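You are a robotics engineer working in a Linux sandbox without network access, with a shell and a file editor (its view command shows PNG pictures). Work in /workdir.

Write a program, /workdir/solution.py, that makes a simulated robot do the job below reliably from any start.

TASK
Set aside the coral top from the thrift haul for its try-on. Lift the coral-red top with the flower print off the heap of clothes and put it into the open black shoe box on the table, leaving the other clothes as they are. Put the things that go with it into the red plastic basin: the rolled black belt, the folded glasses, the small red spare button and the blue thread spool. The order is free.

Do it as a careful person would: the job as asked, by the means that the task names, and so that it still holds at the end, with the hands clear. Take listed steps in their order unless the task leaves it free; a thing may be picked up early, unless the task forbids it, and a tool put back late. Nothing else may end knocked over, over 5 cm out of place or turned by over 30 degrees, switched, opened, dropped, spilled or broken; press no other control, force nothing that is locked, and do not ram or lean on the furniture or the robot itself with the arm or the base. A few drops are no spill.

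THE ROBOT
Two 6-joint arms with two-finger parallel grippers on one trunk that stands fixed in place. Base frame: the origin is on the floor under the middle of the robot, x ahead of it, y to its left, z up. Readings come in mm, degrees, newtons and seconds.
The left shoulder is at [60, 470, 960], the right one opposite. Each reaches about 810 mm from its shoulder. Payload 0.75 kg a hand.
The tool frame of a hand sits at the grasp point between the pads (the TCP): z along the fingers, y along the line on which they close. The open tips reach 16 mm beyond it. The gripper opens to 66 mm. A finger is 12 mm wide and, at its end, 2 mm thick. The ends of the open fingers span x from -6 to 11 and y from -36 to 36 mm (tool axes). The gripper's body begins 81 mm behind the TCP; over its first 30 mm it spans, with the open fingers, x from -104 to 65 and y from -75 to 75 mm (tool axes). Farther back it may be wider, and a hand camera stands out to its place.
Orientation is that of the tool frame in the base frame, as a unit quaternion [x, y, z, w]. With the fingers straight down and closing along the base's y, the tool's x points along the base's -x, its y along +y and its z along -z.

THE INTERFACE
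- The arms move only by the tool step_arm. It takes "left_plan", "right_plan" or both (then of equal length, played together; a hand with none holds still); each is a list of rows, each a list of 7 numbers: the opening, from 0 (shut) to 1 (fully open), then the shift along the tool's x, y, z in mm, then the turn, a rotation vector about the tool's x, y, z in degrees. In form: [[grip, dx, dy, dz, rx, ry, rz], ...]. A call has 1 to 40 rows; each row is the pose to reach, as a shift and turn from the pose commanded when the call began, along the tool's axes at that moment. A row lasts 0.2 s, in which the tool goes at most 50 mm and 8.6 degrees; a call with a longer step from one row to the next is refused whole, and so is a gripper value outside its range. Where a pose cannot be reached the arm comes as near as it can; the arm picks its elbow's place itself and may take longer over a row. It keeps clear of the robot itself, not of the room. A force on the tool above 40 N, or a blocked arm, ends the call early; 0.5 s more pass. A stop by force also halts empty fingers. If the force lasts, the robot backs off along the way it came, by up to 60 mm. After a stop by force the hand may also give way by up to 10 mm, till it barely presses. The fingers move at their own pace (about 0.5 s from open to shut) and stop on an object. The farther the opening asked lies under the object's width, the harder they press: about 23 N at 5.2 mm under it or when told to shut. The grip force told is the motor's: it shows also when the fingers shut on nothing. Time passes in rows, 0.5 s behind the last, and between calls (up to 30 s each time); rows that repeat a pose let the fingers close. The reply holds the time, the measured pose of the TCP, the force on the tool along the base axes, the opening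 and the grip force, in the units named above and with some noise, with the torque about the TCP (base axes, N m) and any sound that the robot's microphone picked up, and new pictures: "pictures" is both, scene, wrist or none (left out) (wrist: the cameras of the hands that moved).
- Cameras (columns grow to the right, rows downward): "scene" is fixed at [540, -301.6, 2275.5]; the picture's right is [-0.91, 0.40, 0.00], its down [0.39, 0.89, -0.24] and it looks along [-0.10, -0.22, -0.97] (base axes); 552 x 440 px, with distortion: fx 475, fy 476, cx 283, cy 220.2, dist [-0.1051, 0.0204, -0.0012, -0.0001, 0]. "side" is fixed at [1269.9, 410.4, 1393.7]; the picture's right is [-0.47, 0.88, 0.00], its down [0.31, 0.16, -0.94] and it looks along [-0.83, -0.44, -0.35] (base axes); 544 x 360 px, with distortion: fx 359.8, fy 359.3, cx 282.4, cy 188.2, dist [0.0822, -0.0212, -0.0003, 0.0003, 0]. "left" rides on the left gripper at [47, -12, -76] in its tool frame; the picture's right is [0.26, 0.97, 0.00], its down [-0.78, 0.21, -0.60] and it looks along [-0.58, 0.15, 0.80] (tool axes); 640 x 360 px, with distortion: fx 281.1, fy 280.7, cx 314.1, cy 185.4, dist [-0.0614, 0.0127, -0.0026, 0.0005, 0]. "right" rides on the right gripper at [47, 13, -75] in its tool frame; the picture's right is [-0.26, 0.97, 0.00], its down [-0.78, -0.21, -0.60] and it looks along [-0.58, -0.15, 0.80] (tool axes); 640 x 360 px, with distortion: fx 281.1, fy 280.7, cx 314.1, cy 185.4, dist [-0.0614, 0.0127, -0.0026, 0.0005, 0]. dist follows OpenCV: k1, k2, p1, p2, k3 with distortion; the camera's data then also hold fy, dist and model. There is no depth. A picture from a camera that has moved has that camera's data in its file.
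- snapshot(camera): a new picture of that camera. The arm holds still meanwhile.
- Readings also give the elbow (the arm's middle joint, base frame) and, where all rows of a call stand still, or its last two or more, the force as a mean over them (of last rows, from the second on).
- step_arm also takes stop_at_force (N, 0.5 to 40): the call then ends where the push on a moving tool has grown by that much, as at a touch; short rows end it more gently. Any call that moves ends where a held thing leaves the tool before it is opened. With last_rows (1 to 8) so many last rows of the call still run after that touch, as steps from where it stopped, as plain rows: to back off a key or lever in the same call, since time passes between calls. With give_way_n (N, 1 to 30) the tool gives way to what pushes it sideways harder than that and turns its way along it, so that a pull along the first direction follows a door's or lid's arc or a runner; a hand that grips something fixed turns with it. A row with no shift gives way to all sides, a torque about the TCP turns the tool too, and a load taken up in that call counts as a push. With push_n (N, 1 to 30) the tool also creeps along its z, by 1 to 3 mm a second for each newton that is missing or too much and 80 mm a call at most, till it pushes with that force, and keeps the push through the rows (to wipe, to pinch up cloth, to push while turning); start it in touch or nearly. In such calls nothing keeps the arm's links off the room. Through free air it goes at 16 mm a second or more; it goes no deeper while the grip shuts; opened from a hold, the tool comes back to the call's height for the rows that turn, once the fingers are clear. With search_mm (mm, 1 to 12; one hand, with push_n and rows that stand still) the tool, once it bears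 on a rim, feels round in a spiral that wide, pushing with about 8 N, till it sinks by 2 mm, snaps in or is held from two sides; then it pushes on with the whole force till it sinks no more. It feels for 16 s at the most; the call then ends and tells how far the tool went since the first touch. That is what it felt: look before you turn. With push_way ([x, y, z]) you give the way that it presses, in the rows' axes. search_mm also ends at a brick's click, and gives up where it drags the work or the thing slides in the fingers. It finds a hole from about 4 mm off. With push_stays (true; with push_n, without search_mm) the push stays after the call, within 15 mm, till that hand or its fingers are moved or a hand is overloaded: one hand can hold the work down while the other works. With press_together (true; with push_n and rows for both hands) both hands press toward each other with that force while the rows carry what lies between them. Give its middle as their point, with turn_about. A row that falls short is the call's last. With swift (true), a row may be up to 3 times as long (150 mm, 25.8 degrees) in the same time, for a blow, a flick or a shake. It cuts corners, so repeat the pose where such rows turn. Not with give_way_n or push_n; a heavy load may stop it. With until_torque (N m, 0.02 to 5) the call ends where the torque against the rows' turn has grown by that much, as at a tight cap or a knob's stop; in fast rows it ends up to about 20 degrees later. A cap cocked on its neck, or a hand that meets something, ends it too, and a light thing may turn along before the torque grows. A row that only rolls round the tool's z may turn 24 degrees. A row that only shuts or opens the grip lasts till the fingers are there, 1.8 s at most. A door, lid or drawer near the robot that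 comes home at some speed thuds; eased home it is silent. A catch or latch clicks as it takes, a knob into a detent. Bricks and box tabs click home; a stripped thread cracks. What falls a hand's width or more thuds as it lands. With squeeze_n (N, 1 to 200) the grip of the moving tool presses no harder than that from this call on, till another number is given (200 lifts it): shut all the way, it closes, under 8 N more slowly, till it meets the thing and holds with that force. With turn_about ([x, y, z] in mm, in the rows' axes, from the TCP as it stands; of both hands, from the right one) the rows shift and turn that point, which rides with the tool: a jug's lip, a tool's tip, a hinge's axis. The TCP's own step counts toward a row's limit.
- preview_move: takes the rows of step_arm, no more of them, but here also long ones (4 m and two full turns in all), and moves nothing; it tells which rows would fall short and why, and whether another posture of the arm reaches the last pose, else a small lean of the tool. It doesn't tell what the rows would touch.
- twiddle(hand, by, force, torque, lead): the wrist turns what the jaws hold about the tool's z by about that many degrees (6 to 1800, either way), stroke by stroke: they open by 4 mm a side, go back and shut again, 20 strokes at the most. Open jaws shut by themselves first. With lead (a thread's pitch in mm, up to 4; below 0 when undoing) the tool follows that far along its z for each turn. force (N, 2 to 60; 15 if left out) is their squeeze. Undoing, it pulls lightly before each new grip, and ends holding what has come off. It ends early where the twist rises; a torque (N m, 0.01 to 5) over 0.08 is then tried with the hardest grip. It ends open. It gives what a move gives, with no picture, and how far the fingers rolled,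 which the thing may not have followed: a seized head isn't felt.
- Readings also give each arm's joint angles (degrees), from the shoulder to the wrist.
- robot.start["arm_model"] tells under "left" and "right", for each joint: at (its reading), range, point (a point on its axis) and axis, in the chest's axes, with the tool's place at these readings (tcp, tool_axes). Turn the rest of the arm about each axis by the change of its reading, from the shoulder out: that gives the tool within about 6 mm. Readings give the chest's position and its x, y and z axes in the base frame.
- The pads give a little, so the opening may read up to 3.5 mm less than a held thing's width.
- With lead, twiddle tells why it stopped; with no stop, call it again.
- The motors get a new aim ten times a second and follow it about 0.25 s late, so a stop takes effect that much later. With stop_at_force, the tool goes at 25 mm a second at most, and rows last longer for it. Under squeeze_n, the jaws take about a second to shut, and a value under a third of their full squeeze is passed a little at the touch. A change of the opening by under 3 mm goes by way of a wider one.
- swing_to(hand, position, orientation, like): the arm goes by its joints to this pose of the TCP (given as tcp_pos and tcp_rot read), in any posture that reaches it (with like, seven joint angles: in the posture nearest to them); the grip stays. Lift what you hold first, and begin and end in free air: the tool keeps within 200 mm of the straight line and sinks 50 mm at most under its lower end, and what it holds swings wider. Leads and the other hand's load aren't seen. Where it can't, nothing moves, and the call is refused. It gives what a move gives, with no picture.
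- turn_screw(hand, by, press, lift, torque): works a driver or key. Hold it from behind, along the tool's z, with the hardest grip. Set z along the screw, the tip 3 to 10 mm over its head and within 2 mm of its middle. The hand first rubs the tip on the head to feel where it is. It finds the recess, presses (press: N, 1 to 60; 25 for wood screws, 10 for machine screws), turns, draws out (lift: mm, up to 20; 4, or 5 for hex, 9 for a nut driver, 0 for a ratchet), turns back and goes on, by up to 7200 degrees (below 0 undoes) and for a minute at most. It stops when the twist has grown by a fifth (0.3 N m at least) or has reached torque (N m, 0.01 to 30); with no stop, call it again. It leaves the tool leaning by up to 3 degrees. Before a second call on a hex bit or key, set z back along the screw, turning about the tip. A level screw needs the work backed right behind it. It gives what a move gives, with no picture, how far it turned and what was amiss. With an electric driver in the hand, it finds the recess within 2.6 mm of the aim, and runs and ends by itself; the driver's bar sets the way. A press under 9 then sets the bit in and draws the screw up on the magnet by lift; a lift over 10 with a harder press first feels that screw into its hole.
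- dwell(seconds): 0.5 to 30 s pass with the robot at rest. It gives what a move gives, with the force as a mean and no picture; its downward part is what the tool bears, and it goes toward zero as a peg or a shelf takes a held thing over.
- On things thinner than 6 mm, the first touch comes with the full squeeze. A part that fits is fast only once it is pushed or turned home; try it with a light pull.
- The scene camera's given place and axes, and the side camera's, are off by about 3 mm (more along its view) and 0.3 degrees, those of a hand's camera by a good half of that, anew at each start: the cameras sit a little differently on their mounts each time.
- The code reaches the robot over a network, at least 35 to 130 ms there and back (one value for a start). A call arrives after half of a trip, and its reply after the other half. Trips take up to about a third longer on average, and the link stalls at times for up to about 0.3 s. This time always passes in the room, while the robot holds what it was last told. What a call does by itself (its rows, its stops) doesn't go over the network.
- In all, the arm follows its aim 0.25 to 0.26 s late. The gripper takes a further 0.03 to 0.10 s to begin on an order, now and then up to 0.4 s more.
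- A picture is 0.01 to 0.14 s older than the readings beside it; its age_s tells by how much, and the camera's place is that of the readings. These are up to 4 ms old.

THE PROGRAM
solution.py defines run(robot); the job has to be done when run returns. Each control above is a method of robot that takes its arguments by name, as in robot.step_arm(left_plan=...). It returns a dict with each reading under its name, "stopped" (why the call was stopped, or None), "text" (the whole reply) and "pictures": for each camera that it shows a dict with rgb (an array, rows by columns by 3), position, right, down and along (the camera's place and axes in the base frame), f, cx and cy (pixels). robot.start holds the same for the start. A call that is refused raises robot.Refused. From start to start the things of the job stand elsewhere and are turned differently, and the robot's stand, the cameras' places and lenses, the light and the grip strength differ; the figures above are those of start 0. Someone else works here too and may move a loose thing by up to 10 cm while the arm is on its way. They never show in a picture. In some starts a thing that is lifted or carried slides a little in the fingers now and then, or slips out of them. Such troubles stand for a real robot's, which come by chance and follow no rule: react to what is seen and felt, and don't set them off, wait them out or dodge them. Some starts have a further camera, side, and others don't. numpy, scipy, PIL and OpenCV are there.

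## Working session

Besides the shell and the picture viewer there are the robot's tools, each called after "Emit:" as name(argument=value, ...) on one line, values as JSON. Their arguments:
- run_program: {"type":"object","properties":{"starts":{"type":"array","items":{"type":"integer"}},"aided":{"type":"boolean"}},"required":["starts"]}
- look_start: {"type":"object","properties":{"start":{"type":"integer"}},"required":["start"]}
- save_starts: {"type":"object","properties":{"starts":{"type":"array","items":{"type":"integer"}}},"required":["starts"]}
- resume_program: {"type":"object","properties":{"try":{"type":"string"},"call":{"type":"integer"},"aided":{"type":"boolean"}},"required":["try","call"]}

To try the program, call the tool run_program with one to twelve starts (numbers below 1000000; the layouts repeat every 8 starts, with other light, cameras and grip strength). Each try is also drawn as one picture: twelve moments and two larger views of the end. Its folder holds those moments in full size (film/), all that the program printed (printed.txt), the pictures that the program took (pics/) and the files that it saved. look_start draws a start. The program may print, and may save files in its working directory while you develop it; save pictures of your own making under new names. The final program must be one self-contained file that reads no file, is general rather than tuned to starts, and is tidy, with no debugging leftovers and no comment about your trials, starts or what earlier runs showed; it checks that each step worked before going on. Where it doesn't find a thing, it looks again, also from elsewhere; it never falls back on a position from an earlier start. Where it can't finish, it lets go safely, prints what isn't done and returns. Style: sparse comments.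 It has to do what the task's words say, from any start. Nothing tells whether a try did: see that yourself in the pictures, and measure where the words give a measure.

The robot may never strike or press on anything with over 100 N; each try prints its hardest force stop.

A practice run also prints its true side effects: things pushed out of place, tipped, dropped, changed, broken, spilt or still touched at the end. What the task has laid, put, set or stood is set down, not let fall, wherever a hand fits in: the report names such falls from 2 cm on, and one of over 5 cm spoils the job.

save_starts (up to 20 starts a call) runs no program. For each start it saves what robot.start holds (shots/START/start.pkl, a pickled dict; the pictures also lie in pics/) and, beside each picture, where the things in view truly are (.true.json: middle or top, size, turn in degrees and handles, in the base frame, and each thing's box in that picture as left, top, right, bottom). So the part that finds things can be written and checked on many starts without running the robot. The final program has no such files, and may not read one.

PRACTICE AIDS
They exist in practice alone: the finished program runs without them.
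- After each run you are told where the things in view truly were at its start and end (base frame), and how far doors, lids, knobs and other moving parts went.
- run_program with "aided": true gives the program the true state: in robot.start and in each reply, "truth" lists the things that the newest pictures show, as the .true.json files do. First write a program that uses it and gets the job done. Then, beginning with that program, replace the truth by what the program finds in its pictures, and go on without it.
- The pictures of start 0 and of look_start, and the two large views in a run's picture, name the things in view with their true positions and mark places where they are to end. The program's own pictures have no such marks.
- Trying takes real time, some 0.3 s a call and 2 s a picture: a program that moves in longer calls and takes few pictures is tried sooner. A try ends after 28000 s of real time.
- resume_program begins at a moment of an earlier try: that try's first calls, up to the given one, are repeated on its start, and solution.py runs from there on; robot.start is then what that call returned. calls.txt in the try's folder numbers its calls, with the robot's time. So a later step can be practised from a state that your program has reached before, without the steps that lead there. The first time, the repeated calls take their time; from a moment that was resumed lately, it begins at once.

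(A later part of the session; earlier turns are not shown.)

```bash
cd /workdir && sed -n 330,720p solution.py
```

```text
            best = Thing(shape, at_height(near, TABLE) + shift, yaw, score / max(seen, 0.5), seen)
    return best


def score_above(view, thing, rise):
    """How well a view shows a thing at its place, but higher by rise."""
    view = copy(view)
    view.eye = view.eye - (thing.place[2] + rise - TABLE) * UP
    return slide([view], thing.shape, thing.place, 12, [thing.yaw], 1.0).score


def locate(views, name, near, span, step=1.0):
    """The best fit of a thing within span of a place; its usual way of lying wins a close call."""
    fits = []
    for shape in SHAPES[name]:
        fit = slide(views, shape, near, span, np.arange(0, shape.period or 1, 7.5), 2 * step)
        if span > 30:
            fit = slide(views, shape, fit.place, 16 * step, fit.yaw + np.arange(-10, 11, 5) if shape.period else [0], 2 * step)
        fit = slide(views, shape, fit.place, 5 * step, fit.yaw + np.arange(-6, 7, 1.5) if shape.period else [0], step)
        fits.append(fit)
        if fit.score > GOOD[name][1]:
            break
    return max(fits, key=lambda fit: fit.score + 0.05 * (fit.shape.pose == 'flat'))


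# Scores from which a fit counts, and from which no other way of lying need be tried; area of the colour in mm^2.
GOOD = {'basin': (0.3, 0), 'box': (0.2, 0), 'button': (0.35, 0.55), 'spool': (0.3, 0.6), 'belt': (0.45, 0.7),
        'glasses': (0.25, 0.5), 'buckle': (0.1, 1)}
AREA = {'basin': (9000, 45000), 'box': (15000, 110000), 'button': (70, 900), 'spool': (60, 2200), 'belt': (2200, 11000), 'glasses': (700, 9000)}


def blobs(views, colour, centre, span, step, join):
    """Patches on the level plane through centre that have a colour in all views of them, each as the places of its cells."""
    n = int(span / step)
    least = np.min([np.where(seen > 0, colour(colours, step), 2) for colours, seen in (view.plan(centre, n, step) for view in views)], 0)
    mask = cv2.morphologyEx(((least > 0.5) & (least < 2)).astype(np.uint8), cv2.MORPH_CLOSE, disc(join / step))
    count, labels, stats, _ = cv2.connectedComponentsWithStats(mask)
    found = []
    for i in range(1, count):
        x, y, w, h, area = stats[i]
        if area * step ** 2 >= 50:
            rows, cols = np.nonzero(labels[y:y + h, x:x + w] == i)
            found.append(centre + step * np.c_[cols + x - n, rows + y - n, 0 * rows])
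    return found


def search(views, name, centre, span, allowed=lambda place: True, step=1.0):
    """The best fit of a thing among all patches of its colour and size, or None."""
    shape, tried, fits = SHAPES[name][0], [], []
    for view in views:
        for cells in blobs([view], shape.colour, at_height(centre, TABLE + shape.level), span, 2 * step, 8 if shape.wires else 3):
            place = cells.mean(0)
            if AREA[name][0] < len(cells) * 4 * step ** 2 < AREA[name][1] and allowed(place) and all(apart(place, p) > 0.25 * shape.reach for p in tried):
                tried.append(place)
                fits.append(locate(views, name, place, 0.6 * shape.reach, step))
    fits = [fit for fit in fits if fit.score > GOOD[name][0] and allowed(fit.place)]
    return max(fits, key=lambda fit: fit.score * min(fit.seen, 2) ** 0.5, default=None)


def find_top(views, centre, span, step=3.0, least=6000):
    """The outline of the largest coral patch on the level plane through centre, anticlockwise, or None."""
    cells = max(blobs(views, fleece, centre, span, step, 24), key=len, default=[])
    if len(cells) * step ** 2 > least:
        return cells[cv2.convexHull(cells[:, :2].astype(np.float32), returnPoints=False)[:, 0]]


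def coral_at(box, view):
    """The cells of coral that a view shows within the box's rim, and those beyond it; in the box's axes."""
    patches = blobs([view], coral, at_height(box.place, BOX_RIM_Z), 330, 3.0, 30)
    cells = (np.vstack([np.zeros((0, 3))] + [cells for cells in patches if len(cells) > 90]) - box.place) @ turn('z', box.yaw)
    beyond = (abs(cells) - BOX_CORNERS[0])[:, :2].max(1)
    return cells[beyond < 0], cells[beyond > 10]


def print_height(views, place, span):
    """The height at which the views agree best on the print round a place, and how well."""
    heights, scores = np.arange(TABLE + 10, TABLE + 170, 4.0), []
    for z in heights:
        plans = [view.plan(at_height(place, z), int(span / 2), 2.0) for view in views]
        plans = [(c[..., 1] - cv2.GaussianBlur(c[..., 1], (0, 0), 5), seen > 0) for c, seen in plans]
        pairs = [(a[a_seen & b_seen], b[a_seen & b_seen]) for (a, a_seen), (b, b_seen) in combinations(plans, 2)]
        a, b = np.hstack(pairs)
        scores.append(a @ b / (length(a) * length(b) + 10))
    return heights[np.argmax(scores)], max(scores)


def find_fruit(view, basin, heap):
    """The cells of the brightly coloured pile that stands near the basin and higher than it, or None."""
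    patches = blobs([view], fruit, at_height(basin, TABLE + 140), 480, 3.0, 24)
    patches = [cells for cells in patches if len(cells) * 9 > 2000 and (heap is None or apart(cells.mean(0), heap) > 300)]
    return np.vstack(patches) if patches else None


def with_buckle(views, belt, glasses):
    """The belt with the buckle that stands out from it, for which the glasses' frame must not be taken."""
    if belt.shape.pose != 'flat':
        return belt
    views = [view.without([glasses.points(glasses.body())] if glasses else [], 4) for view in views]
    fits = [slide(views, shape, belt.place, 3, np.arange(0, 360, 3), 1.0) for shape in SHAPES['buckle']]
    best = max(fits, key=lambda fit: fit.score * fit.seen * (1.3 if fit.shape.pose == 'flat' else 1))
    return replace(belt, yaw=best.yaw, tail=best.shape.wires)

# ---------------------------------------------------------------- the arm

def divided(poses, distance, angle):
    """The steps from the first pose through the others, none longer than distance or angle."""
    steps = []
    for (p0, R0), (p1, R1) in zip(poses, poses[1:]):
        spin = Rot.from_matrix(R0.T @ R1).as_rotvec(degrees=True)
        n = int(max(length(p1 - p0) / distance, length(spin) / angle)) + 1
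        steps += [(p0 + (p1 - p0) * k / n, R0 @ Rot.from_rotvec(spin * k / n, degrees=True).as_matrix()) for k in range(1, n + 1)]
    return steps


class Arm:
    """One arm. Its methods take true poses; the readings are corrected by what calibrate() found."""

    def __init__(self, robot, side):
        self.robot, self.side, self.reply = robot, side, robot.start
        model = robot.start['arm_model'][side]
        joints = np.array([*np.array(model['point'])[[1, 3, 5]], model['tcp']], float)
        self.shoulder = joints[0] + robot.start['chest position']
        self.upper, self.fore, self.hand = length(np.diff(joints, axis=0))
        self.span = self.upper + self.fore + self.hand + TIP
        self.error, self.mount = np.zeros(5), np.zeros(3)
        self.datum = self.joints(*self.from_polar([0, 480, TABLE + 60, 0, 0, 0]))
        self.aim = self.reading()
        self.aim_known = True
        self.opening = FULL_GAP
        self.tone = None

    def reading(self, reply=None):
        reply = reply or self.reply
        return np.array(reply[self.side + '_tcp_pos'], float), Rot.from_quat(reply[self.side + '_tcp_rot']).as_matrix()

    @property
    def gap(self):
        return self.reply[self.side + '_finger_gap']

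    @property
    def upward_force(self):
        return self.reply[self.side + '_wrist_force'][2]

    def joints(self, p, R):
        """The six joint angles for poses; shoulder, elbow and wrist bend downward."""
        d = p - self.hand * R[..., 2] - self.shoulder
        far = length(d)
        elbow = np.arccos(np.clip((far ** 2 - self.upper ** 2 - self.fore ** 2) / (2 * self.upper * self.fore), -1, 1))
        dip = -np.arcsin(d[..., 2] / far) - np.arctan2(self.fore * np.sin(elbow), self.upper + self.fore * np.cos(elbow))
        W = turn('y', -np.degrees(dip + elbow)) @ turn('z', -bearing(d)) @ R @ turn('y', -90.0)
        wrist = np.arctan2(W[..., 1, 0], -W[..., 2, 0]), np.arccos(np.clip(W[..., 0, 0], -1, 1)), np.arctan2(W[..., 0, 1], W[..., 0, 2])
        return np.degrees(np.stack([np.arctan2(d[..., 1], d[..., 0]), dip, elbow, *wrist], -1))

    def frame(self, q):
        upper = turn('z', q[..., 0]) @ turn('y', q[..., 1])
        fore = upper @ turn('y', q[..., 2])
        R = fore @ turn('x', q[..., 3]) @ turn('y', q[..., 4]) @ turn('x', q[..., 5]) @ turn('y', 90.0)
        return self.shoulder + self.upper * upper[..., 0] + self.fore * fore[..., 0] + self.hand * R[..., 2], R

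    def base_shift(self, error):
        return self.frame(self.datum)[0] - self.frame(self.datum + np.r_[0, error])[0]

    def as_true(self, p, R, error=None):
        error = self.error if error is None else error
        p, R = self.frame(self.joints(p, R) + np.r_[0, error])
        return p + self.base_shift(error), R

    def joints_for(self, p, R):
        """What the joints read when the hand truly is at a pose."""
        return self.joints(p - self.base_shift(self.error), R) - np.r_[0, self.error]

    def pose(self):
        return self.as_true(*self.reading())

    def slack(self, p, R):
        """How many degrees poses lie inside the arm's limits."""
        q = self.joints_for(p, R)[..., 1:]
        return np.minimum(q - [-105, 20, -80, 16, -160], [-11, 143, 80, 120, 160] - q).min(-1)

    def view(self, reply=None, load=None):
        reply = reply or self.reply
        view, (p, R) = View(reply['pictures'][self.side]), self.reading(reply)
        view.eye, gap = view.eye + R @ self.mount, reply[self.side + '_finger_gap']
        roots = np.mgrid[-30:25:12j, gap / 2:gap / 2 + 50:12j, -74:-45:4j].reshape(3, -1).T
        for sign in (1, -1):
            view.hide(p + finger_points(gap, sign, 40) @ R.T, 7)
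            view.hide(p + roots * [1, sign, 1] @ R.T, 7)
        if load is not None:
            view.hide(p + load @ R.T, 12)
        true_p, true_R = self.as_true(p, R)
        view.eye, view.axes, view.tone = true_p + (view.eye - p) @ R @ true_R.T, view.axes @ R @ true_R.T, self.tone
        return view

    def look(self, load=None):
        self.reply = {**self.reply, 'pictures': self.robot.snapshot(camera=self.side)['pictures']}
        return self.view(load=load)

    def hide_from(self, view):
        p, R = self.reading()
        joints = self.shoulder, np.array(self.reply[self.side + '_elbow']), p - self.hand * R[:, 2]
        ball = np.vstack([ring(55, 0, 8), 55 * UP, -55 * UP])
        for a, b in zip(joints, joints[1:]):
            view.hide(np.vstack([a + ball, b + ball]), 2)
        view.hide(p + hand_points(FULL_GAP) @ R.T, 3)

    def play(self, aims, **options):
        """Leads the commanded pose through aims."""
        steps = divided([self.aim, *aims], 49, 8.5)
        for first in range(0, len(steps), 40):
            chunk, (p0, R0) = steps[first:first + 40], self.aim
            rows = [[float(x) for x in (self.opening / FULL_GAP, *R0.T @ (p - p0), *Rot.from_matrix(R0.T @ R).as_rotvec(degrees=True))] for p, R in chunk]
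            self.reply = self.robot.step_arm(**{self.side + '_plan': rows}, **options)
            self.aim = chunk[-1]
            self.aim_known &= 'out of reach' not in self.reply['text']
            if self.reply['stopped']:
                self.aim, self.aim_known = self.reading(), False
                raise Trouble(self.reply['stopped'])

    def lead(self, poses, pace=15.0, **options):
        """Takes the hand through poses. The command runs ahead of each joint by what friction will hold it back."""
        last = self.joints(*self.reading())
        lag, aims = wrap(last - self.joints(*self.aim)), []
        for p, R in divided([self.pose(), *poses], pace, 7.5):
            q, reach = self.joints_for(p, R), apart(p - 0.7 * self.hand * R[:, 2], self.shoulder)
            step = wrap(q - last)
            rising, falling = np.array([[-0.1, reach / 400 - 1.3, -0.5, 0, 0, -0.2], [0.1, reach / 150 - 0.9, 0.3, 0.4, 0.45, 0.2]])
            gain = np.where(step > 0, rising, falling) - lag
            reverses = (lag - (rising + falling) / 2) * step > 0
            change = np.where(reverses, gain * 0.85 * (abs(step) > 0.15), gain * np.minimum(abs(step) / 15, 1))
            lag = lag + change
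            aims += [self.frame(last - lag)] * int(abs(change).max() > 0.8) + [self.frame(q - lag)]
            last = q
        self.play(aims + aims[-1:] * (3 if 'pictures' in options else 1), **options)

    def grip(self, opening, **options):
        """Sets the fingers; a jolt that stops them on the way is followed by a second try."""
        self.opening = float(np.clip(opening, 1.3, FULL_GAP))
        try:
            self.play([self.aim], **options)
        except Trouble:
            self.play([self.aim], **options)

    def polar(self, p, R):
        """A pose as bearing, radius and height about the shoulder, then tilt and spin as seen along that bearing."""
        d = p - self.shoulder
        local = turn('z', -bearing(d)) @ R
        axis = np.cross(-UP, local[:, 2])
        tilt = axis / max(length(axis), 1e-9) * np.degrees(np.arccos(np.clip(-local[2, 2], -1, 1)))
        flat = Rot.from_rotvec(-tilt, degrees=True).apply(-local[:, 0])
        return np.array([bearing(d), np.hypot(d[0], d[1]), p[2], tilt[0], tilt[1], bearing(flat)])

    def from_polar(self, q):
        R = turn('z', q[0]) @ Rot.from_rotvec([q[3], q[4], 0], degrees=True).as_matrix() @ hand_frame(q[5])
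        return at_height(self.shoulder + q[1] * heading(q[0]), q[2]), R

    def within_reach(self, q):
        """The pose for polar coordinates, drawn in toward the shoulder if the arm is too short for it."""
        p, R = self.from_polar(q)
        while self.joints_for(p, R)[2] < 16 and apart(p, self.shoulder) > 200:
            p = p - heading(q[0])
        return p, R

    def leaning(self, q):
        """Polar coordinates with the hand leaned outward as far as the arm needs to get there."""
        options = q - np.outer(np.arange(0, 61, 3), np.eye(6)[4])
        return max(options, key=lambda option: min(self.slack(*self.from_polar(option)), 14))

    def leg(self, a, b, pace=42.0):
        d = abs(b - a)
        n = int(np.ceil(1.05 * max(np.hypot(np.radians(d[0]) * max(a[1], b[1]), np.hypot(d[1], d[2])) / pace, (d[0] + length(d[3:])) / 7.5)))
        return [self.within_reach(q) for q in np.linspace(a, b, n + 1)[1:]]

    def travel(self, stations, pace=42.0, **options):
        """Goes round the shoulder through polar stations, with a short halt at each."""
        poses = []
        for a, b in zip([self.polar(*self.pose()), *stations], stations):
            leg = self.leg(np.array(a, float), np.array(b, float), pace)
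            poses += leg + leg[-1:]
        self.lead(poses[:-1] or [self.pose()], pace, **options)

    def rise(self, height, pace=15.0, **options):
        self.travel([self.polar(*self.pose()) + [0, 0, height, 0, 0, 0]], pace, **options)

    def regain_aim(self):
        """Rises into free air, where a swing sets the commanded pose anew."""
        self.rise(np.clip(TABLE + 200 - self.pose()[0][2], 5, 130))
        p, R = self.within_reach(self.polar(*self.reading()) + [0, -8, 15, 0, 0, 0])
        self.reply = self.robot.swing_to(hand=self.side, position=p.tolist(), orientation=Rot.from_matrix(R).as_quat().tolist(),
                                         like=list(self.reply[self.side + '_joint angles']))
        self.aim_known = not self.reply['stopped']
        self.aim = (p, R) if self.aim_known else self.reading()

    def find_mount(self, replies):
        """Finds how far the camera sits from its given place, by the outline of the open fingertips in its pictures."""
        view, (p, R) = View(replies[0]['pictures'][self.side]), self.reading(replies[0])
        shade = np.percentile([reply['pictures'][self.side]['rgb'].mean(-1) for reply in replies], 70, axis=0)
        shade = cv2.GaussianBlur(np.log(shade + 4).astype(np.float32), (0, 0), 0.8)
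        outline = np.vstack([np.linspace(a, b, 10)[1:-1] for a, b in zip(TIP_OUTLINE, TIP_OUTLINE[1:])]) + [0, FULL_GAP / 2, 0]
        outward, mount = np.repeat([[1, 0.6, 0], [0, 0, 1], [-1, 0, 0]], 8, 0), np.zeros(3)
        for step, width in ((1, 1.2), (0.15, 0.5)):
            mounts = mount + step * np.array(list(product(range(-7, 8), repeat=3))) * [1, 1, 2] @ view.axes @ R
            contrast = 0
            for finger, sign in product((1, -1), repeat=2):
                uv = view.pixels(p + ((outline + sign * width * outward) * [1, finger, 1] - mounts[:, None]) @ R.T)
                contrast = contrast + sign * cv2.remap(shade, uv.astype(np.float32), None, cv2.INTER_LINEAR).mean(1) / 2
            mount = mounts[contrast.argmax()]
        self.mount = mount * (contrast.max() > 0.2)

    def calibrate(self, replies):
        """Finds the joints' offsets at which the table's grain agrees between pictures. Returns how many points agree."""
        self.find_mount(replies)
        self.tone = np.median([self.view(reply).table_tone() for reply in replies], 0)
        p, R = (np.array(part) for part in zip(*map(self.reading, replies)))
        raw = [View(reply['pictures'][self.side]) for reply in replies]
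        mounts, sights = np.einsum('nj,njk->nk', [v.eye for v in raw] - p, R) + self.mount, [v.axes for v in raw] @ R
        centre = at_height((p - 80 * R[..., 0]).mean(0), TABLE)

        def misfit(error, first, second, rays, others):
            true_p, true_R = self.as_true(p, R, error)
            eyes, axes = true_p + np.einsum('njk,nk->nj', true_R, mounts), sights @ np.swapaxes(true_R, 1, 2)
            d = np.einsum('nj,njk->nk', rays, axes[first])
            q = np.einsum('njk,nk->nj', axes[second], eyes[first] + d * (TABLE - eyes[first, 2:]) / d[:, 2:] - eyes[second])
            return np.r_[raw[0].lens[0, 0] * (q[:, :2] / q[:, 2:] - others[:, :2] / others[:, 2:]).ravel(), np.tile(error * PRIOR, 100)]

        for span in (20, 10, 4):
            views = [self.view(reply) for reply in replies]
            grains = [grain(view, centre) for view in views]
            ties = [(i, j, views[i].axes @ (centre + here - views[i].eye), views[j].axes @ (centre + there - views[j].eye))
                    for i, j in np.ndindex(len(views), len(views)) if i != j for here, there in tie_points(grains[i], grains[j], span)]
            if len(ties) < 20:
                return 0
            ties = [np.array(column) for column in zip(*ties)]
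            self.error = least_squares(misfit, self.error, loss='soft_l1', f_scale=span / 12, args=ties).x
        return int((abs(misfit(self.error, *ties)[:2 * len(ties[0])]) < 0.6).sum()) // 2


TIP_OUTLINE = np.array([[11.3, 7.2, 2], [8.5, 0, TIP], [-1.5, 0, TIP], [-4.2, 0, 2]])
PRIOR = np.array([0.6, 0.6, 0.02, 0.02, 0.02])
GRAIN_STEP, GRAIN_CELLS = 1.5, 260


def grain(view, centre):
    """The fine pattern of the bare table, and where it is seen."""
    colours, seen = view.plan(centre, GRAIN_CELLS, GRAIN_STEP)
    smooth = cv2.GaussianBlur(colours, (0, 0), 1)
    bare = (smooth.max(-1) - smooth.min(-1) < 0.25) & (smooth.mean(-1) > -0.6) & (smooth.mean(-1) < 0.3)
    bare = cv2.erode(bare * seen, disc(3))
    shade = smooth.mean(-1)
    return (shade - cv2.GaussianBlur(shade * bare, (0, 0), 5) / (cv2.GaussianBlur(bare, (0, 0), 5) + 1e-4)) * bare, bare


def tie_points(first, second, span, half=16):
    (a, a_seen), (b, b_seen) = first, second
    cells = range(half + span, len(a) - half - span, 22)
    for i in cells:
        for j in cells:
            patch = np.s_[i - half:i + half, j - half:j + half]
            if a_seen[i, j] and b_seen[i, j] and a_seen[patch].mean() > 0.85 and b_seen[patch].mean() > 0.7:
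                fit = cv2.matchTemplate(b[i - half - span:i + half + span, j - half - span:j + half + span], a[patch], cv2.TM_CCOEFF_NORMED)
                row, col = np.unravel_index(fit.argmax(), fit.shape)
                if fit[row, col] > 0.6 and 0 < row < 2 * span and 0 < col < 2 * span:
                    here = np.array([j - GRAIN_CELLS, i - GRAIN_CELLS, 0])
                    yield GRAIN_STEP * here, GRAIN_STEP * (here + [summit(fit[row], col) - span, summit(fit[:, col], row) - span, 0])


# ---------------------------------------------------------------- planning

BLOCKED = 1000


class Ground:
    """A map of how high things stand on the table."""
    STEP, CELLS = 2.0, 480

    def __init__(self, centre):
        self.origin = centre[:2] - self.STEP * self.CELLS
        self.maps = {0: np.full((2 * self.CELLS,) * 2, TABLE, np.float32)}

    def mask(self, points):
        cells = np.round(16 * (points[:, :2] - self.origin) / self.STEP).astype(np.int32)
        return cv2.fillConvexPoly(np.zeros(self.maps[0].shape, np.uint8), cv2.convexHull(cells), 1, shift=4) > 0

    def add(self, points, hole=None):
        mask = self.mask(points) if hole is None else self.mask(points) & ~self.mask(hole)
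        self.maps[0][mask] = np.maximum(self.maps[0][mask], points[:, 2].max())

    def add_thing(self, name, thing):
        for line in thing.tail:
            self.add(thing.points(line + 2 * UP))
        hole = thing.points(ring(BELT_HOLE + 1, 0)) if name == 'belt' and thing.shape.pose == 'flat' else None
        self.add(thing.points(replace(thing, tail=()).body()), hole)
```

```bash
cd /workdir && sed -n 720,1110p solution.py
```

```text
        self.add(thing.points(replace(thing, tail=()).body()), hole)

    def add_box(self, box):
        outer, inner = (box.points(BOX_CORNERS + margin * np.sign(BOX_CORNERS) + (BOX_RIM_Z - TABLE + 2) * UP) for margin in (6, -9))
        self.add(outer, inner)

    def add_basin(self, place):
        x, y = (self.origin[i] + self.STEP * np.arange(2 * self.CELLS) - place[i] for i in (0, 1))
        r = np.hypot(x, y[:, None])
        inside = r < BASIN_RIM + 2
        self.maps[0][inside] = np.interp(r[inside], [BASIN_FLOOR, BASIN_RIM - 2], [BASIN_FLOOR_Z, BASIN_RIM_Z])

    def rise(self, points, margin):
        """How far each set of points must go up to clear everything by margin sideways."""
        if margin not in self.maps:
            self.maps[margin] = cv2.dilate(self.maps[0], disc(margin / self.STEP))
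        cells = np.clip(np.round((points[..., :2] - self.origin) / self.STEP), 0, 2 * self.CELLS - 1).astype(int)
        return (self.maps[margin][cells[..., 1], cells[..., 0]] - points[..., 2]).max(-1)


@dataclass
class Grips:
    """Poses of the hand in a thing's own axes, what speaks against each, and whether it will bear lifting."""
    p: np.ndarray
    R: np.ndarray
    cost: np.ndarray
    firm: np.ndarray
    width: float
    opening: float
    parting: float

    def __getitem__(self, i):
        return replace(self, p=self.p[i], R=self.R[i], cost=self.cost[i], firm=self.firm[i])

    def on(self, place, yaw):
        spin = turn('z', yaw)
        return place + (spin @ self.p[..., None])[..., 0], spin @ self.R

    def tipped(self, angles):
        """The first grip, with hand and thing tipped together by each angle about the line on which the fingers close."""
        tip = Rot.from_rotvec(np.outer(angles, self.R[0, :, 1]), degrees=True).as_matrix()
        lift = np.outer(self.width / 2 * abs(np.sin(np.radians(angles))), UP)
        return replace(self, p=tip @ self.p[0] + lift, R=tip @ self.R[0], cost=0.15 * np.abs(angles), firm=self.firm[[0] * len(angles)])


def grips_for(name, thing):
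    """The ways to take a thing; with its width, and the openings for taking it and for letting go."""
    pose, sides = thing.shape.pose, [0]
    if name == 'button':
        spots, gaps, sides = [([0, 0, 0], yaw) for yaw in range(0, 360, 5 if pose == 'flat' else 180)], (21, 33, 29), [0, -4, 4]
    elif name == 'spool' and pose == 'flat':
        spots, gaps = [([0, 0, 33], yaw) for yaw in range(0, 360, 15)], (25, 48, 35)
    elif name == 'spool':
        spots, gaps, sides = [([0, 0, 14], yaw) for yaw in (0, 180)], (25, 48, 35), [0, -12, 12, -24, 24]
    elif name == 'belt' and pose == 'flat':
        spots, gaps = [(29 * heading(a) + 29 * UP, a + flip) for a in range(54, 307, 36) for flip in (90, -90)], (33, 52, 44)
    elif name == 'belt':
        spots, gaps, sides = [([0, 0, 70], yaw) for yaw in (90, -90)], (38, 62, 50), [0, -10, 10]
    else:
        spots, gaps = [([0, y, 19], yaw) for y in (0, -8, 8, -14, 14) for yaw in (0, 180)], (42, 66, 62)
        sides = [0, -6, 6, -12, 12, -18, 18, -25, 25, -30, 30]
    rows = [(*point, yaw, lean, side) for point, yaw in spots for lean in range(-25, 71, 5) for side in sides]
    *point, yaw, lean, side = np.array(rows, float).T
    R = hand_frame(yaw, lean, side)
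    pad = np.tile([2.5, 0, TIP - 10], (len(R), 1))
    cost, firm = (0.5 if name == 'belt' else 0.15) * abs(lean) + 0.3 * abs(side), lean < 50
    if name == 'button':
        pad[:, 0], pad[:, 2] = 3.2 + np.clip(0.22 * lean, -5.6, 5.6), TIP
        cost = np.maximum(0.8 * lean, -1.6 * lean) + (2 + 0.2 * abs(lean)) * abs(side)
        # Leaning fingers hold a flat button by their corners alone.
        firm = (pose != 'flat') | ((-5 <= lean) & (lean <= 10) & (side == 0))
    elif name == 'glasses':
        # Glasses stay put in fingers that slant like the lenses, and roll out of fingers that slant the other way.
        slant = R[:, 1, 2]
        cost = 0.15 * abs(lean) + 60 * abs(slant + (0.27 if pose == 'flat' else 0)) + 30 * (abs(point[1]) > 8)
        firm &= (point[1] == 0) & (slant < 0.15) & (slant > (-0.35 if pose == 'flat' else -0.15))
    grips = Grips(np.transpose(point) - np.einsum('njk,nk->nj', R, pad), R, cost + 40 * ~firm, firm, *gaps)
    lowest = carried(grips.p, R, hand_points(grips.opening))[..., 2].min(-1)
    grips.p[:, 2] += -lowest if name == 'button' else np.maximum(5 - lowest, 0)
    return grips


def fingertips():
    """The ways to set the shut fingertips on the middle of the button."""
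    yaw, lean, side = np.array(list(product(range(0, 360, 15), range(-25, 66, 5), range(-40, 41, 8)))).T
    R = hand_frame(yaw, lean, side)
    corners = np.array(list(product((-3.5, 8.5), (-3, 3), [TIP]))) @ np.swapaxes(R, 1, 2)
    share = np.exp(-corners[..., 2:])
    p = 4 * UP - (share * corners).sum(1) / share.sum(1)
    return Grips(p, R, 0.3 * (abs(lean) + abs(side)), np.full(len(R), False), 0, 1.3, 1.3)


def arch(heights):
    """The lowest row of heights that is over each of these a step early and late, climbs gently, and has no dip."""
    steps = np.arange(len(heights))
    heights = (heights - 20 * np.maximum(abs(steps - steps[:, None]) - 1, 0)).max(1)
    return np.minimum(np.maximum.accumulate(heights), np.maximum.accumulate(heights[::-1])[::-1])


def strain(arm, p, R, climb):
    """What speaks against poses that are entered from climb above: infinite where the arm can't take them."""
    slack = np.minimum(arm.slack(p, R), arm.slack(p + climb * UP, R))
    return np.where(slack > 0, 0.4 * np.maximum(12 - slack, 0), np.inf)


def crowding(ground, points):
    """What speaks against sets of points for their nearness to things."""
    return sum(weight * (ground.rise(points, margin) > 0.5) for margin, weight in ((2, BLOCKED), (6, 12), (10, 6), (18, 3)))


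def pick_costs(arm, ground, thing, grips):
    p, R = grips.on(thing.place, thing.yaw)
    hand = carried(p, R, hand_points(grips.opening))
    return grips.cost + strain(arm, p, R, 70) + crowding(ground, hand) + 1.5 * (1 + (R[..., 0] * heading(bearing(p - arm.shoulder))).sum(-1))


def clear_ones(arm, ground, thing, grips):
    """The grips that the hand can get to, the best first."""
    costs = pick_costs(arm, ground, thing, grips)
    return replace(grips, cost=costs)[np.argsort(costs)[:(costs < BLOCKED).sum()]]


def way_out(arm, ground, name, thing, grip):
    """The clear shift along the table that best frees a thing, held by a weak grip, for a firm one; or None."""
    grips, (p, R) = grips_for(name, thing), grip.on(thing.place, thing.yaw)
    points = np.vstack([thing.points(thing.body()), carried(p, R, hand_points(grip.opening))]) + 3 * UP
    angles = bearing(-np.sign(R[2, 1]) * R[:, 1]) + np.arange(-50, 51, 25) if name == 'glasses' else np.arange(0, 360, 10)
    best, least = None, BLOCKED
    for distance, angle in product(range(45, 151, 15), angles):
        shift = distance * heading(angle)
        crowded = crowding(ground, points + np.linspace(0.1, 1, 10)[:, None, None] * shift)
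        cost = 0.15 * distance + strain(arm, p + shift, R, 60) + crowded.max() + crowded.mean()
        if cost < least:
            cost += pick_costs(arm, ground, replace(thing, place=thing.place + shift), grips[grips.firm]).min()
        if cost < least:
            best, least = shift, cost
    return best


def spots_in_basin(name, thing, basin, contents, outward):
    """Places and turns for a thing in the basin. The belt goes to one side, the glasses onto it, the rest beside it."""
    turns, belt = np.arange(0, 360, 10), contents.get('belt')
    if name == 'belt' and thing.shape.pose == 'flat':
        rows = [(*-22 * heading(outward + a)[:2], outward + a + 55 * s, 0.1 * abs(abs(wrap(a)) - 90)) for a in turns for s in (1, -1)]
    elif name == 'glasses' and belt and belt.shape.pose == 'flat':
        rows = [(*share * (belt.place - basin)[:2], yaw, 3 * (1 - share)) for share in (0.7, 0.45, 0.2) for yaw in turns]
    else:
        rows = [(x, y, yaw, 0.05 * abs(np.hypot(x, y) - 40)) for x in range(-48, 49, 4) for y in range(-48, 49, 4) for yaw in turns if np.hypot(x, y) < 50]
    rows = np.array(rows, float)
    return at_height(basin, BASIN_FLOOR_Z) + rows[:, :3] * [1, 1, 0], rows[:, 2], rows[:, 3]


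def best_release(arm, ground, thing, grips, spots):
    """The grip and the spot that go best together: their cost, the grip's index, and the thing as it is let go."""
    places, yaws, costs = spots
    rests = np.maximum(ground.rise(carried(places, turn('z', yaws), thing.body()), 2), 0)
    costs = costs + sum(0.1 * np.maximum(ground.rise(carried(places, turn('z', yaws), thing.body()), margin) - rests, 0) for margin in (6, 10))
    order = np.argsort(rests + costs)
    keep = np.concatenate([order[yaws[order] == yaw][:12] for yaw in np.unique(yaws)])
    g, s = (a.ravel() for a in np.meshgrid(np.arange(len(grips.p)), keep))
    p, R = grips[g].on(places[s], yaws[s])
    total = grips.cost[g] + costs[s] + strain(arm, p, R, 75)
    few = np.argsort(total + rests[s])[:2500]
    g, s, p, R, total = g[few], s[few], p[few], R[few], total[few]
    hand = carried(p, R, hand_points(grips.parting))
    rise = np.maximum(rests[s], ground.rise(hand, 2))
    total = total + rise + np.maximum(rise - rests[s] - 14, 0) + sum(0.15 * np.maximum(ground.rise(hand, margin) - rise, 0) for margin in (6, 10, 14))
    i = total.argmin()
    return total[i], g[i], replace(thing, place=places[s[i]] + rise[i] * UP, yaw=yaws[s[i]])


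def grip_on_top(arm, ground, outline, box, tried):
    """A pose that straddles the top's edge, one finger beside it and one on it; and the way in from that edge.

    An edge that runs along the box is preferred, since the top will hang flat beneath it."""
    edge = along_outline(outline, 10)
    chords = np.roll(edge, -4, 0) - np.roll(edge, 4, 0)
    along = chords / length(chords)[:, None]
    inward = np.cross(UP, along)
    cost = (2 * (80 - length(chords)) + 0.2 * abs(((edge - middle_of(outline)) * along).sum(-1))
            + 50 * abs(inward @ heading(box.yaw)) + sum(10 * (apart(edge, place) < 25) for place in tried))
    i, flip, lean, side = np.array(list(product(range(len(edge)), (0, 180), range(0, 50, 5), (0, -12, 12, -24, 24)))).T
    p, R = edge[i] + TOP_BITE * inward[i], hand_frame(bearing(along[i]) + flip, lean, side)
    p[:, 2] = max(p[0, 2] - TOP_DEPTH, TABLE + 24)
    cost = cost[i] + 0.3 * lean + abs(side) + strain(arm, p, R, 65) + 5 * (1 + (R[..., 0] * heading(bearing(p - arm.shoulder))).sum(-1))
    for k in np.argsort(cost)[:np.isfinite(cost).sum()]:
        if ground.rise(carried(p[k], R[k], np.vstack([hand_points(gap) for gap in (FULL_GAP, 40, 15)])), 2) <= 0:
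            return p[k], R[k], inward[i[k]]
    raise Trouble('the hand has no way to it')

# ---------------------------------------------------------------- the job

SMALL = ('button', 'belt', 'spool', 'glasses')
SQUEEZE = {'button': 7, 'belt': 200, 'spool': 20, 'glasses': 12}
SAG, SHUT = 16.0, 2.8


class Job:
    def __init__(self, robot):
        self.robot = robot
        self.troubles = (Trouble, robot.Refused)
        self.arms = [Arm(robot, side) for side in ('left', 'right')]
        self.outward, self.way = 0.0, 1.0
        self.scene_shift = np.zeros(3)
        self.basin = self.box = self.top = self.heap = self.fruit = None
        self.lying, self.contents = {}, {}
        self.held = self.load = None
        self.tried, self.flap, self.boxed = [], None, False

    # -- finding things

    def scene(self):
        view = View(self.robot.snapshot(camera='scene')['pictures']['scene'])
        for arm in self.arms:
            arm.hide_from(view)
        view.tone, view.eye = view.table_tone(), view.eye + self.scene_shift
        return view

    def without_vessels(self, views):
        hulls = [self.basin.points(self.basin.body())] + ([self.box.points(np.vstack([BOX_CORNERS, self.box.body()]))] if self.box else [])
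        return [view.without(hulls, 3) for view in views]

    def without_reds(self, views):
        hulls = [self.basin.points(self.basin.body())] + ([] if self.fruit is None else [np.vstack([self.fruit + 40 * UP, self.fruit - 40 * UP])])
        return [view.without(hulls, 5) for view in views]

    def spot_top(self, view):
        top = find_top(self.without_reds([view]), at_height(self.basin.place, TABLE + 100), 1200, least=15000)
        self.top = self.top if top is None else top

    def spot_large_things(self, view):
        """Looks for basin, box and top where they aren't known yet, and tells whether all are now."""
        self.basin = self.basin or search([view], 'basin', np.array([500.0, 0, 0]), 1300, step=1.5)
        if self.basin:
            self.box = self.box or search([view], 'box', self.basin.place, 800, step=1.5)
            if self.top is None:
                self.spot_top(view)
        return self.basin and self.box and self.top is not None

    def get_bearings(self):
        """Finds the large things from above, else with the arms swung aside, else from the hands; and chooses the arm."""
        found, views = self.spot_large_things(self.scene()), []
        for swing in (50, -30, 10):
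            if not found:
                for arm in self.arms:
                    arm.travel([[swing * np.sign(arm.shoulder[1]), 330, 1100, 0, -15, 0]], pictures='wrist')
                    views.append(arm.view())
                found = self.spot_large_things(self.scene())
        for view in views:
            view.tone = view.table_tone()
            found = found or self.spot_large_things(view)
        if not self.basin:
            raise Trouble('the basin is nowhere to be seen')
        self.arm = min(self.arms, key=lambda arm: apart(arm.shoulder, self.basin.place))
        self.outward = bearing(self.basin.place - self.arm.shoulder)
        crowded = self.box.place if self.box else self.arm.shoulder * [1, 0, 1]
        self.way = np.sign(wrap(self.outward - bearing((crowded if self.top is None else middle_of(self.top)) - self.arm.shoulder)))

    def station(self, angle, radius, height, lean=0, spin=0):
        """Polar coordinates of a place to look from, with the angle counted from the basin toward the free table."""
        return [self.outward + self.way * angle, radius, TABLE + height, 0, -lean, self.way * spin]

    def sweep(self, stations):
        replies = []
        for station in stations:
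            self.arm.travel([self.station(*station)], pictures='wrist')
            replies.append(self.arm.reply)
        return replies

    def look_over(self, stations):
        self.arm.opening = FULL_GAP
        self.move(*self.arm.from_polar(self.station(*stations[0])))
        return [self.arm.view(reply) for reply in self.sweep(stations)]

    def survey(self):
        """Looks over the free table, which also tells how the arm's readings are off."""
        replies = self.sweep([(angle, 330, 270) for angle in (0, 15, 30, 45)])
        scene = self.scene()
        self.box = search([scene], 'box', self.basin.place, 800, step=1.5) or self.box
        self.spot_top(scene)
        self.heap = None if self.top is None else middle_of(self.top)
        self.fruit = find_fruit(self.without_vessels([scene])[0], self.basin.place, self.heap)
        for aside in (0, 10, 20):
            replies += self.sweep([(38 + aside, 440, 210, -15, 25), (30 + aside, 400, 200, 20), (25 + aside, 540, 200, 12, -20),
                                   (15 + aside, 470, 210, -15, -25), (aside, 480, 240)])
            ties = self.arm.calibrate(replies)
            if ties > 120:
                break
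        else:
            raise Trouble("the hand's pictures do not agree with each other")
        views = [self.arm.view(reply) for reply in replies]
        from_above, from_near = locate([scene], 'basin', self.basin.place, 50, 1.5), locate(views, 'basin', self.basin.place, 50)
        if min(from_above.score, from_near.score) > GOOD['basin'][0]:
            self.scene_shift = from_near.place - from_above.place
            scene.eye = scene.eye + self.scene_shift
        self.basin = from_near if from_near.score > GOOD['basin'][0] else from_above
        if self.box:
            self.box = locate([scene, *views], 'box', self.box.place + self.scene_shift, 20, 1.5)
        self.lying = {name: self.spot(views, name) for name in SMALL}

    def in_the_open(self, place):
        return (180 < apart(place, self.arm.shoulder) < 800 and apart(place, self.basin.place) > BASIN_FLOOR + 8
                and (self.fruit is None or apart(place, self.fruit).min() > 45)
                and (self.heap is None or apart(place, self.heap) > 280)
                and not (self.box and (abs((place - self.box.place) @ turn('z', self.box.yaw)) < BOX_CORNERS[0])[:2].all()))

    def spot(self, views, name, tried=()):
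        centre = self.arm.shoulder + 450 * heading(self.outward + 25 * self.way)
        thing = search(self.without_vessels(views), name, centre, 520, lambda place: self.in_the_open(place) and all(apart(place, p) > 60 for p in tried))
        return thing

    def hunt(self, name, tried):
        """Looks for a thing over the whole table within reach, and last from above; but not at the places tried."""
        for stations in ([(angle, 330, 270) for angle in (0, 15, 30, 45)],
                         [(angle, 480, 250) for angle in (60, 45, 30, 15, 0, -15)],
                         [(angle, 260, 230, -15) for angle in (-15, 10, 35, 60, 80)]):
            thing = self.spot(self.look_over(stations), name, tried)
            if thing:
                return thing
        return self.spot([self.scene()], name, tried)

    def views_of(self, place, height, offsets):
        """Pictures of a place from an upright hand that stands back from it toward the shoulder, and aside."""
        arm, views = self.arm, []
        for back, aside in offsets:
            radius = np.clip(apart(place, arm.shoulder) - back, 220, 555)
            p, R = arm.from_polar([bearing(place - arm.shoulder) + np.degrees(aside / radius), radius, TABLE + height, 0, 0, 0])
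            self.move(p + UP * max(self.ground().rise(carried(p, R, self.outline()), 18) + SAG, 0), R, pictures='wrist')
            views.append(arm.view(load=self.load))
        return views

    def inspect(self, name, hunts=3):
        """A close look at a thing, wherever it has got to."""
        thing, tried = self.lying.get(name), []
        for _ in range(6):
            if not thing and len(tried) < hunts:
                thing = self.hunt(name, tried)
                tried += [thing.place] if thing else []
            if not thing:
                break
            views = self.views_of(thing.place, 145, [(85, 20), (25, -20)])
            self.follow_vessels(views)
            views = self.without_vessels(views)
            for other, known in self.lying.items():
                if known and other != name:
                    self.lying[other] = self.follow(views, other, known)
            fit = locate(views, name, thing.place, 125)
            if fit.score < GOOD[name][0] or fit.seen < 0.5 or not self.in_the_open(fit.place):
                thing = None
            elif apart(fit.place, thing.place) > 25:
                thing = fit
            else:
                self.lying[name] = with_buckle(views, fit, self.lying.get('glasses')) if name == 'belt' else fit
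                return self.lying[name], views
        self.lying[name] = None
        raise Trouble('it is nowhere to be seen')

    def confirm(self, thing, views, span):
        """Makes sure that a thing is still at its place, if the views show that place."""
        there, best = (slide(views, thing.shape, thing.place, within, [thing.yaw], 1.0) for within in (4, span))
        if there.seen > 0.4 and (best.score < 0.35 * thing.score or apart(best.place, thing.place) > 12):
            raise Trouble('it has moved')

    def follow(self, views, name, known):
        """Where a thing that may lie in the way is now, as far as the views tell."""
        still = slide(views, known.shape, known.place, 10, [known.yaw], 1.0)
        if still.seen < 0.8 or still.score > GOOD[name][0] * 0.8:
            return known
        fit = locate(views, name, known.place, 110)
        return fit if fit.score > GOOD[name][0] and self.in_the_open(fit.place) else known

    def follow_box(self, views):
        still = slide(views, self.box.shape, self.box.place, 9, [self.box.yaw], 1.5)
        if still.seen > 0.8 and still.score < 1.5 * GOOD['box'][0]:
            fit = locate(views, 'box', self.box.place, 130, 1.5)
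            if fit.seen > 0.8 and fit.score > max(GOOD['box'][0], still.score + 0.12):
                self.box = fit

    def follow_vessels(self, views):
        """Makes sure of where box and basin stand. Tells whether the arm had to go and look, which it avoids with a load."""
        views = [self.scene(), *views]
        if self.box:
            self.follow_box(views[:1])
        still = slide(views, self.basin.shape, self.basin.place, 12, [0], 1.0)
        exact = still.score > GOOD['basin'][0] and apart(still.place, self.basin.place) < (6 if still.seen > 0.8 else 9)
        if exact or (self.held and still.score > 0.8 * GOOD['basin'][0]):
            return False
        fit = locate(views, 'basin', self.basin.place, 130, 1.5)
        near = fit.place if fit.score > GOOD['basin'][0] else self.basin.place
        fit = locate(self.views_of(near, 230, [(190, 60), (190, -60)]) + [self.scene()], 'basin', near, 130)
```

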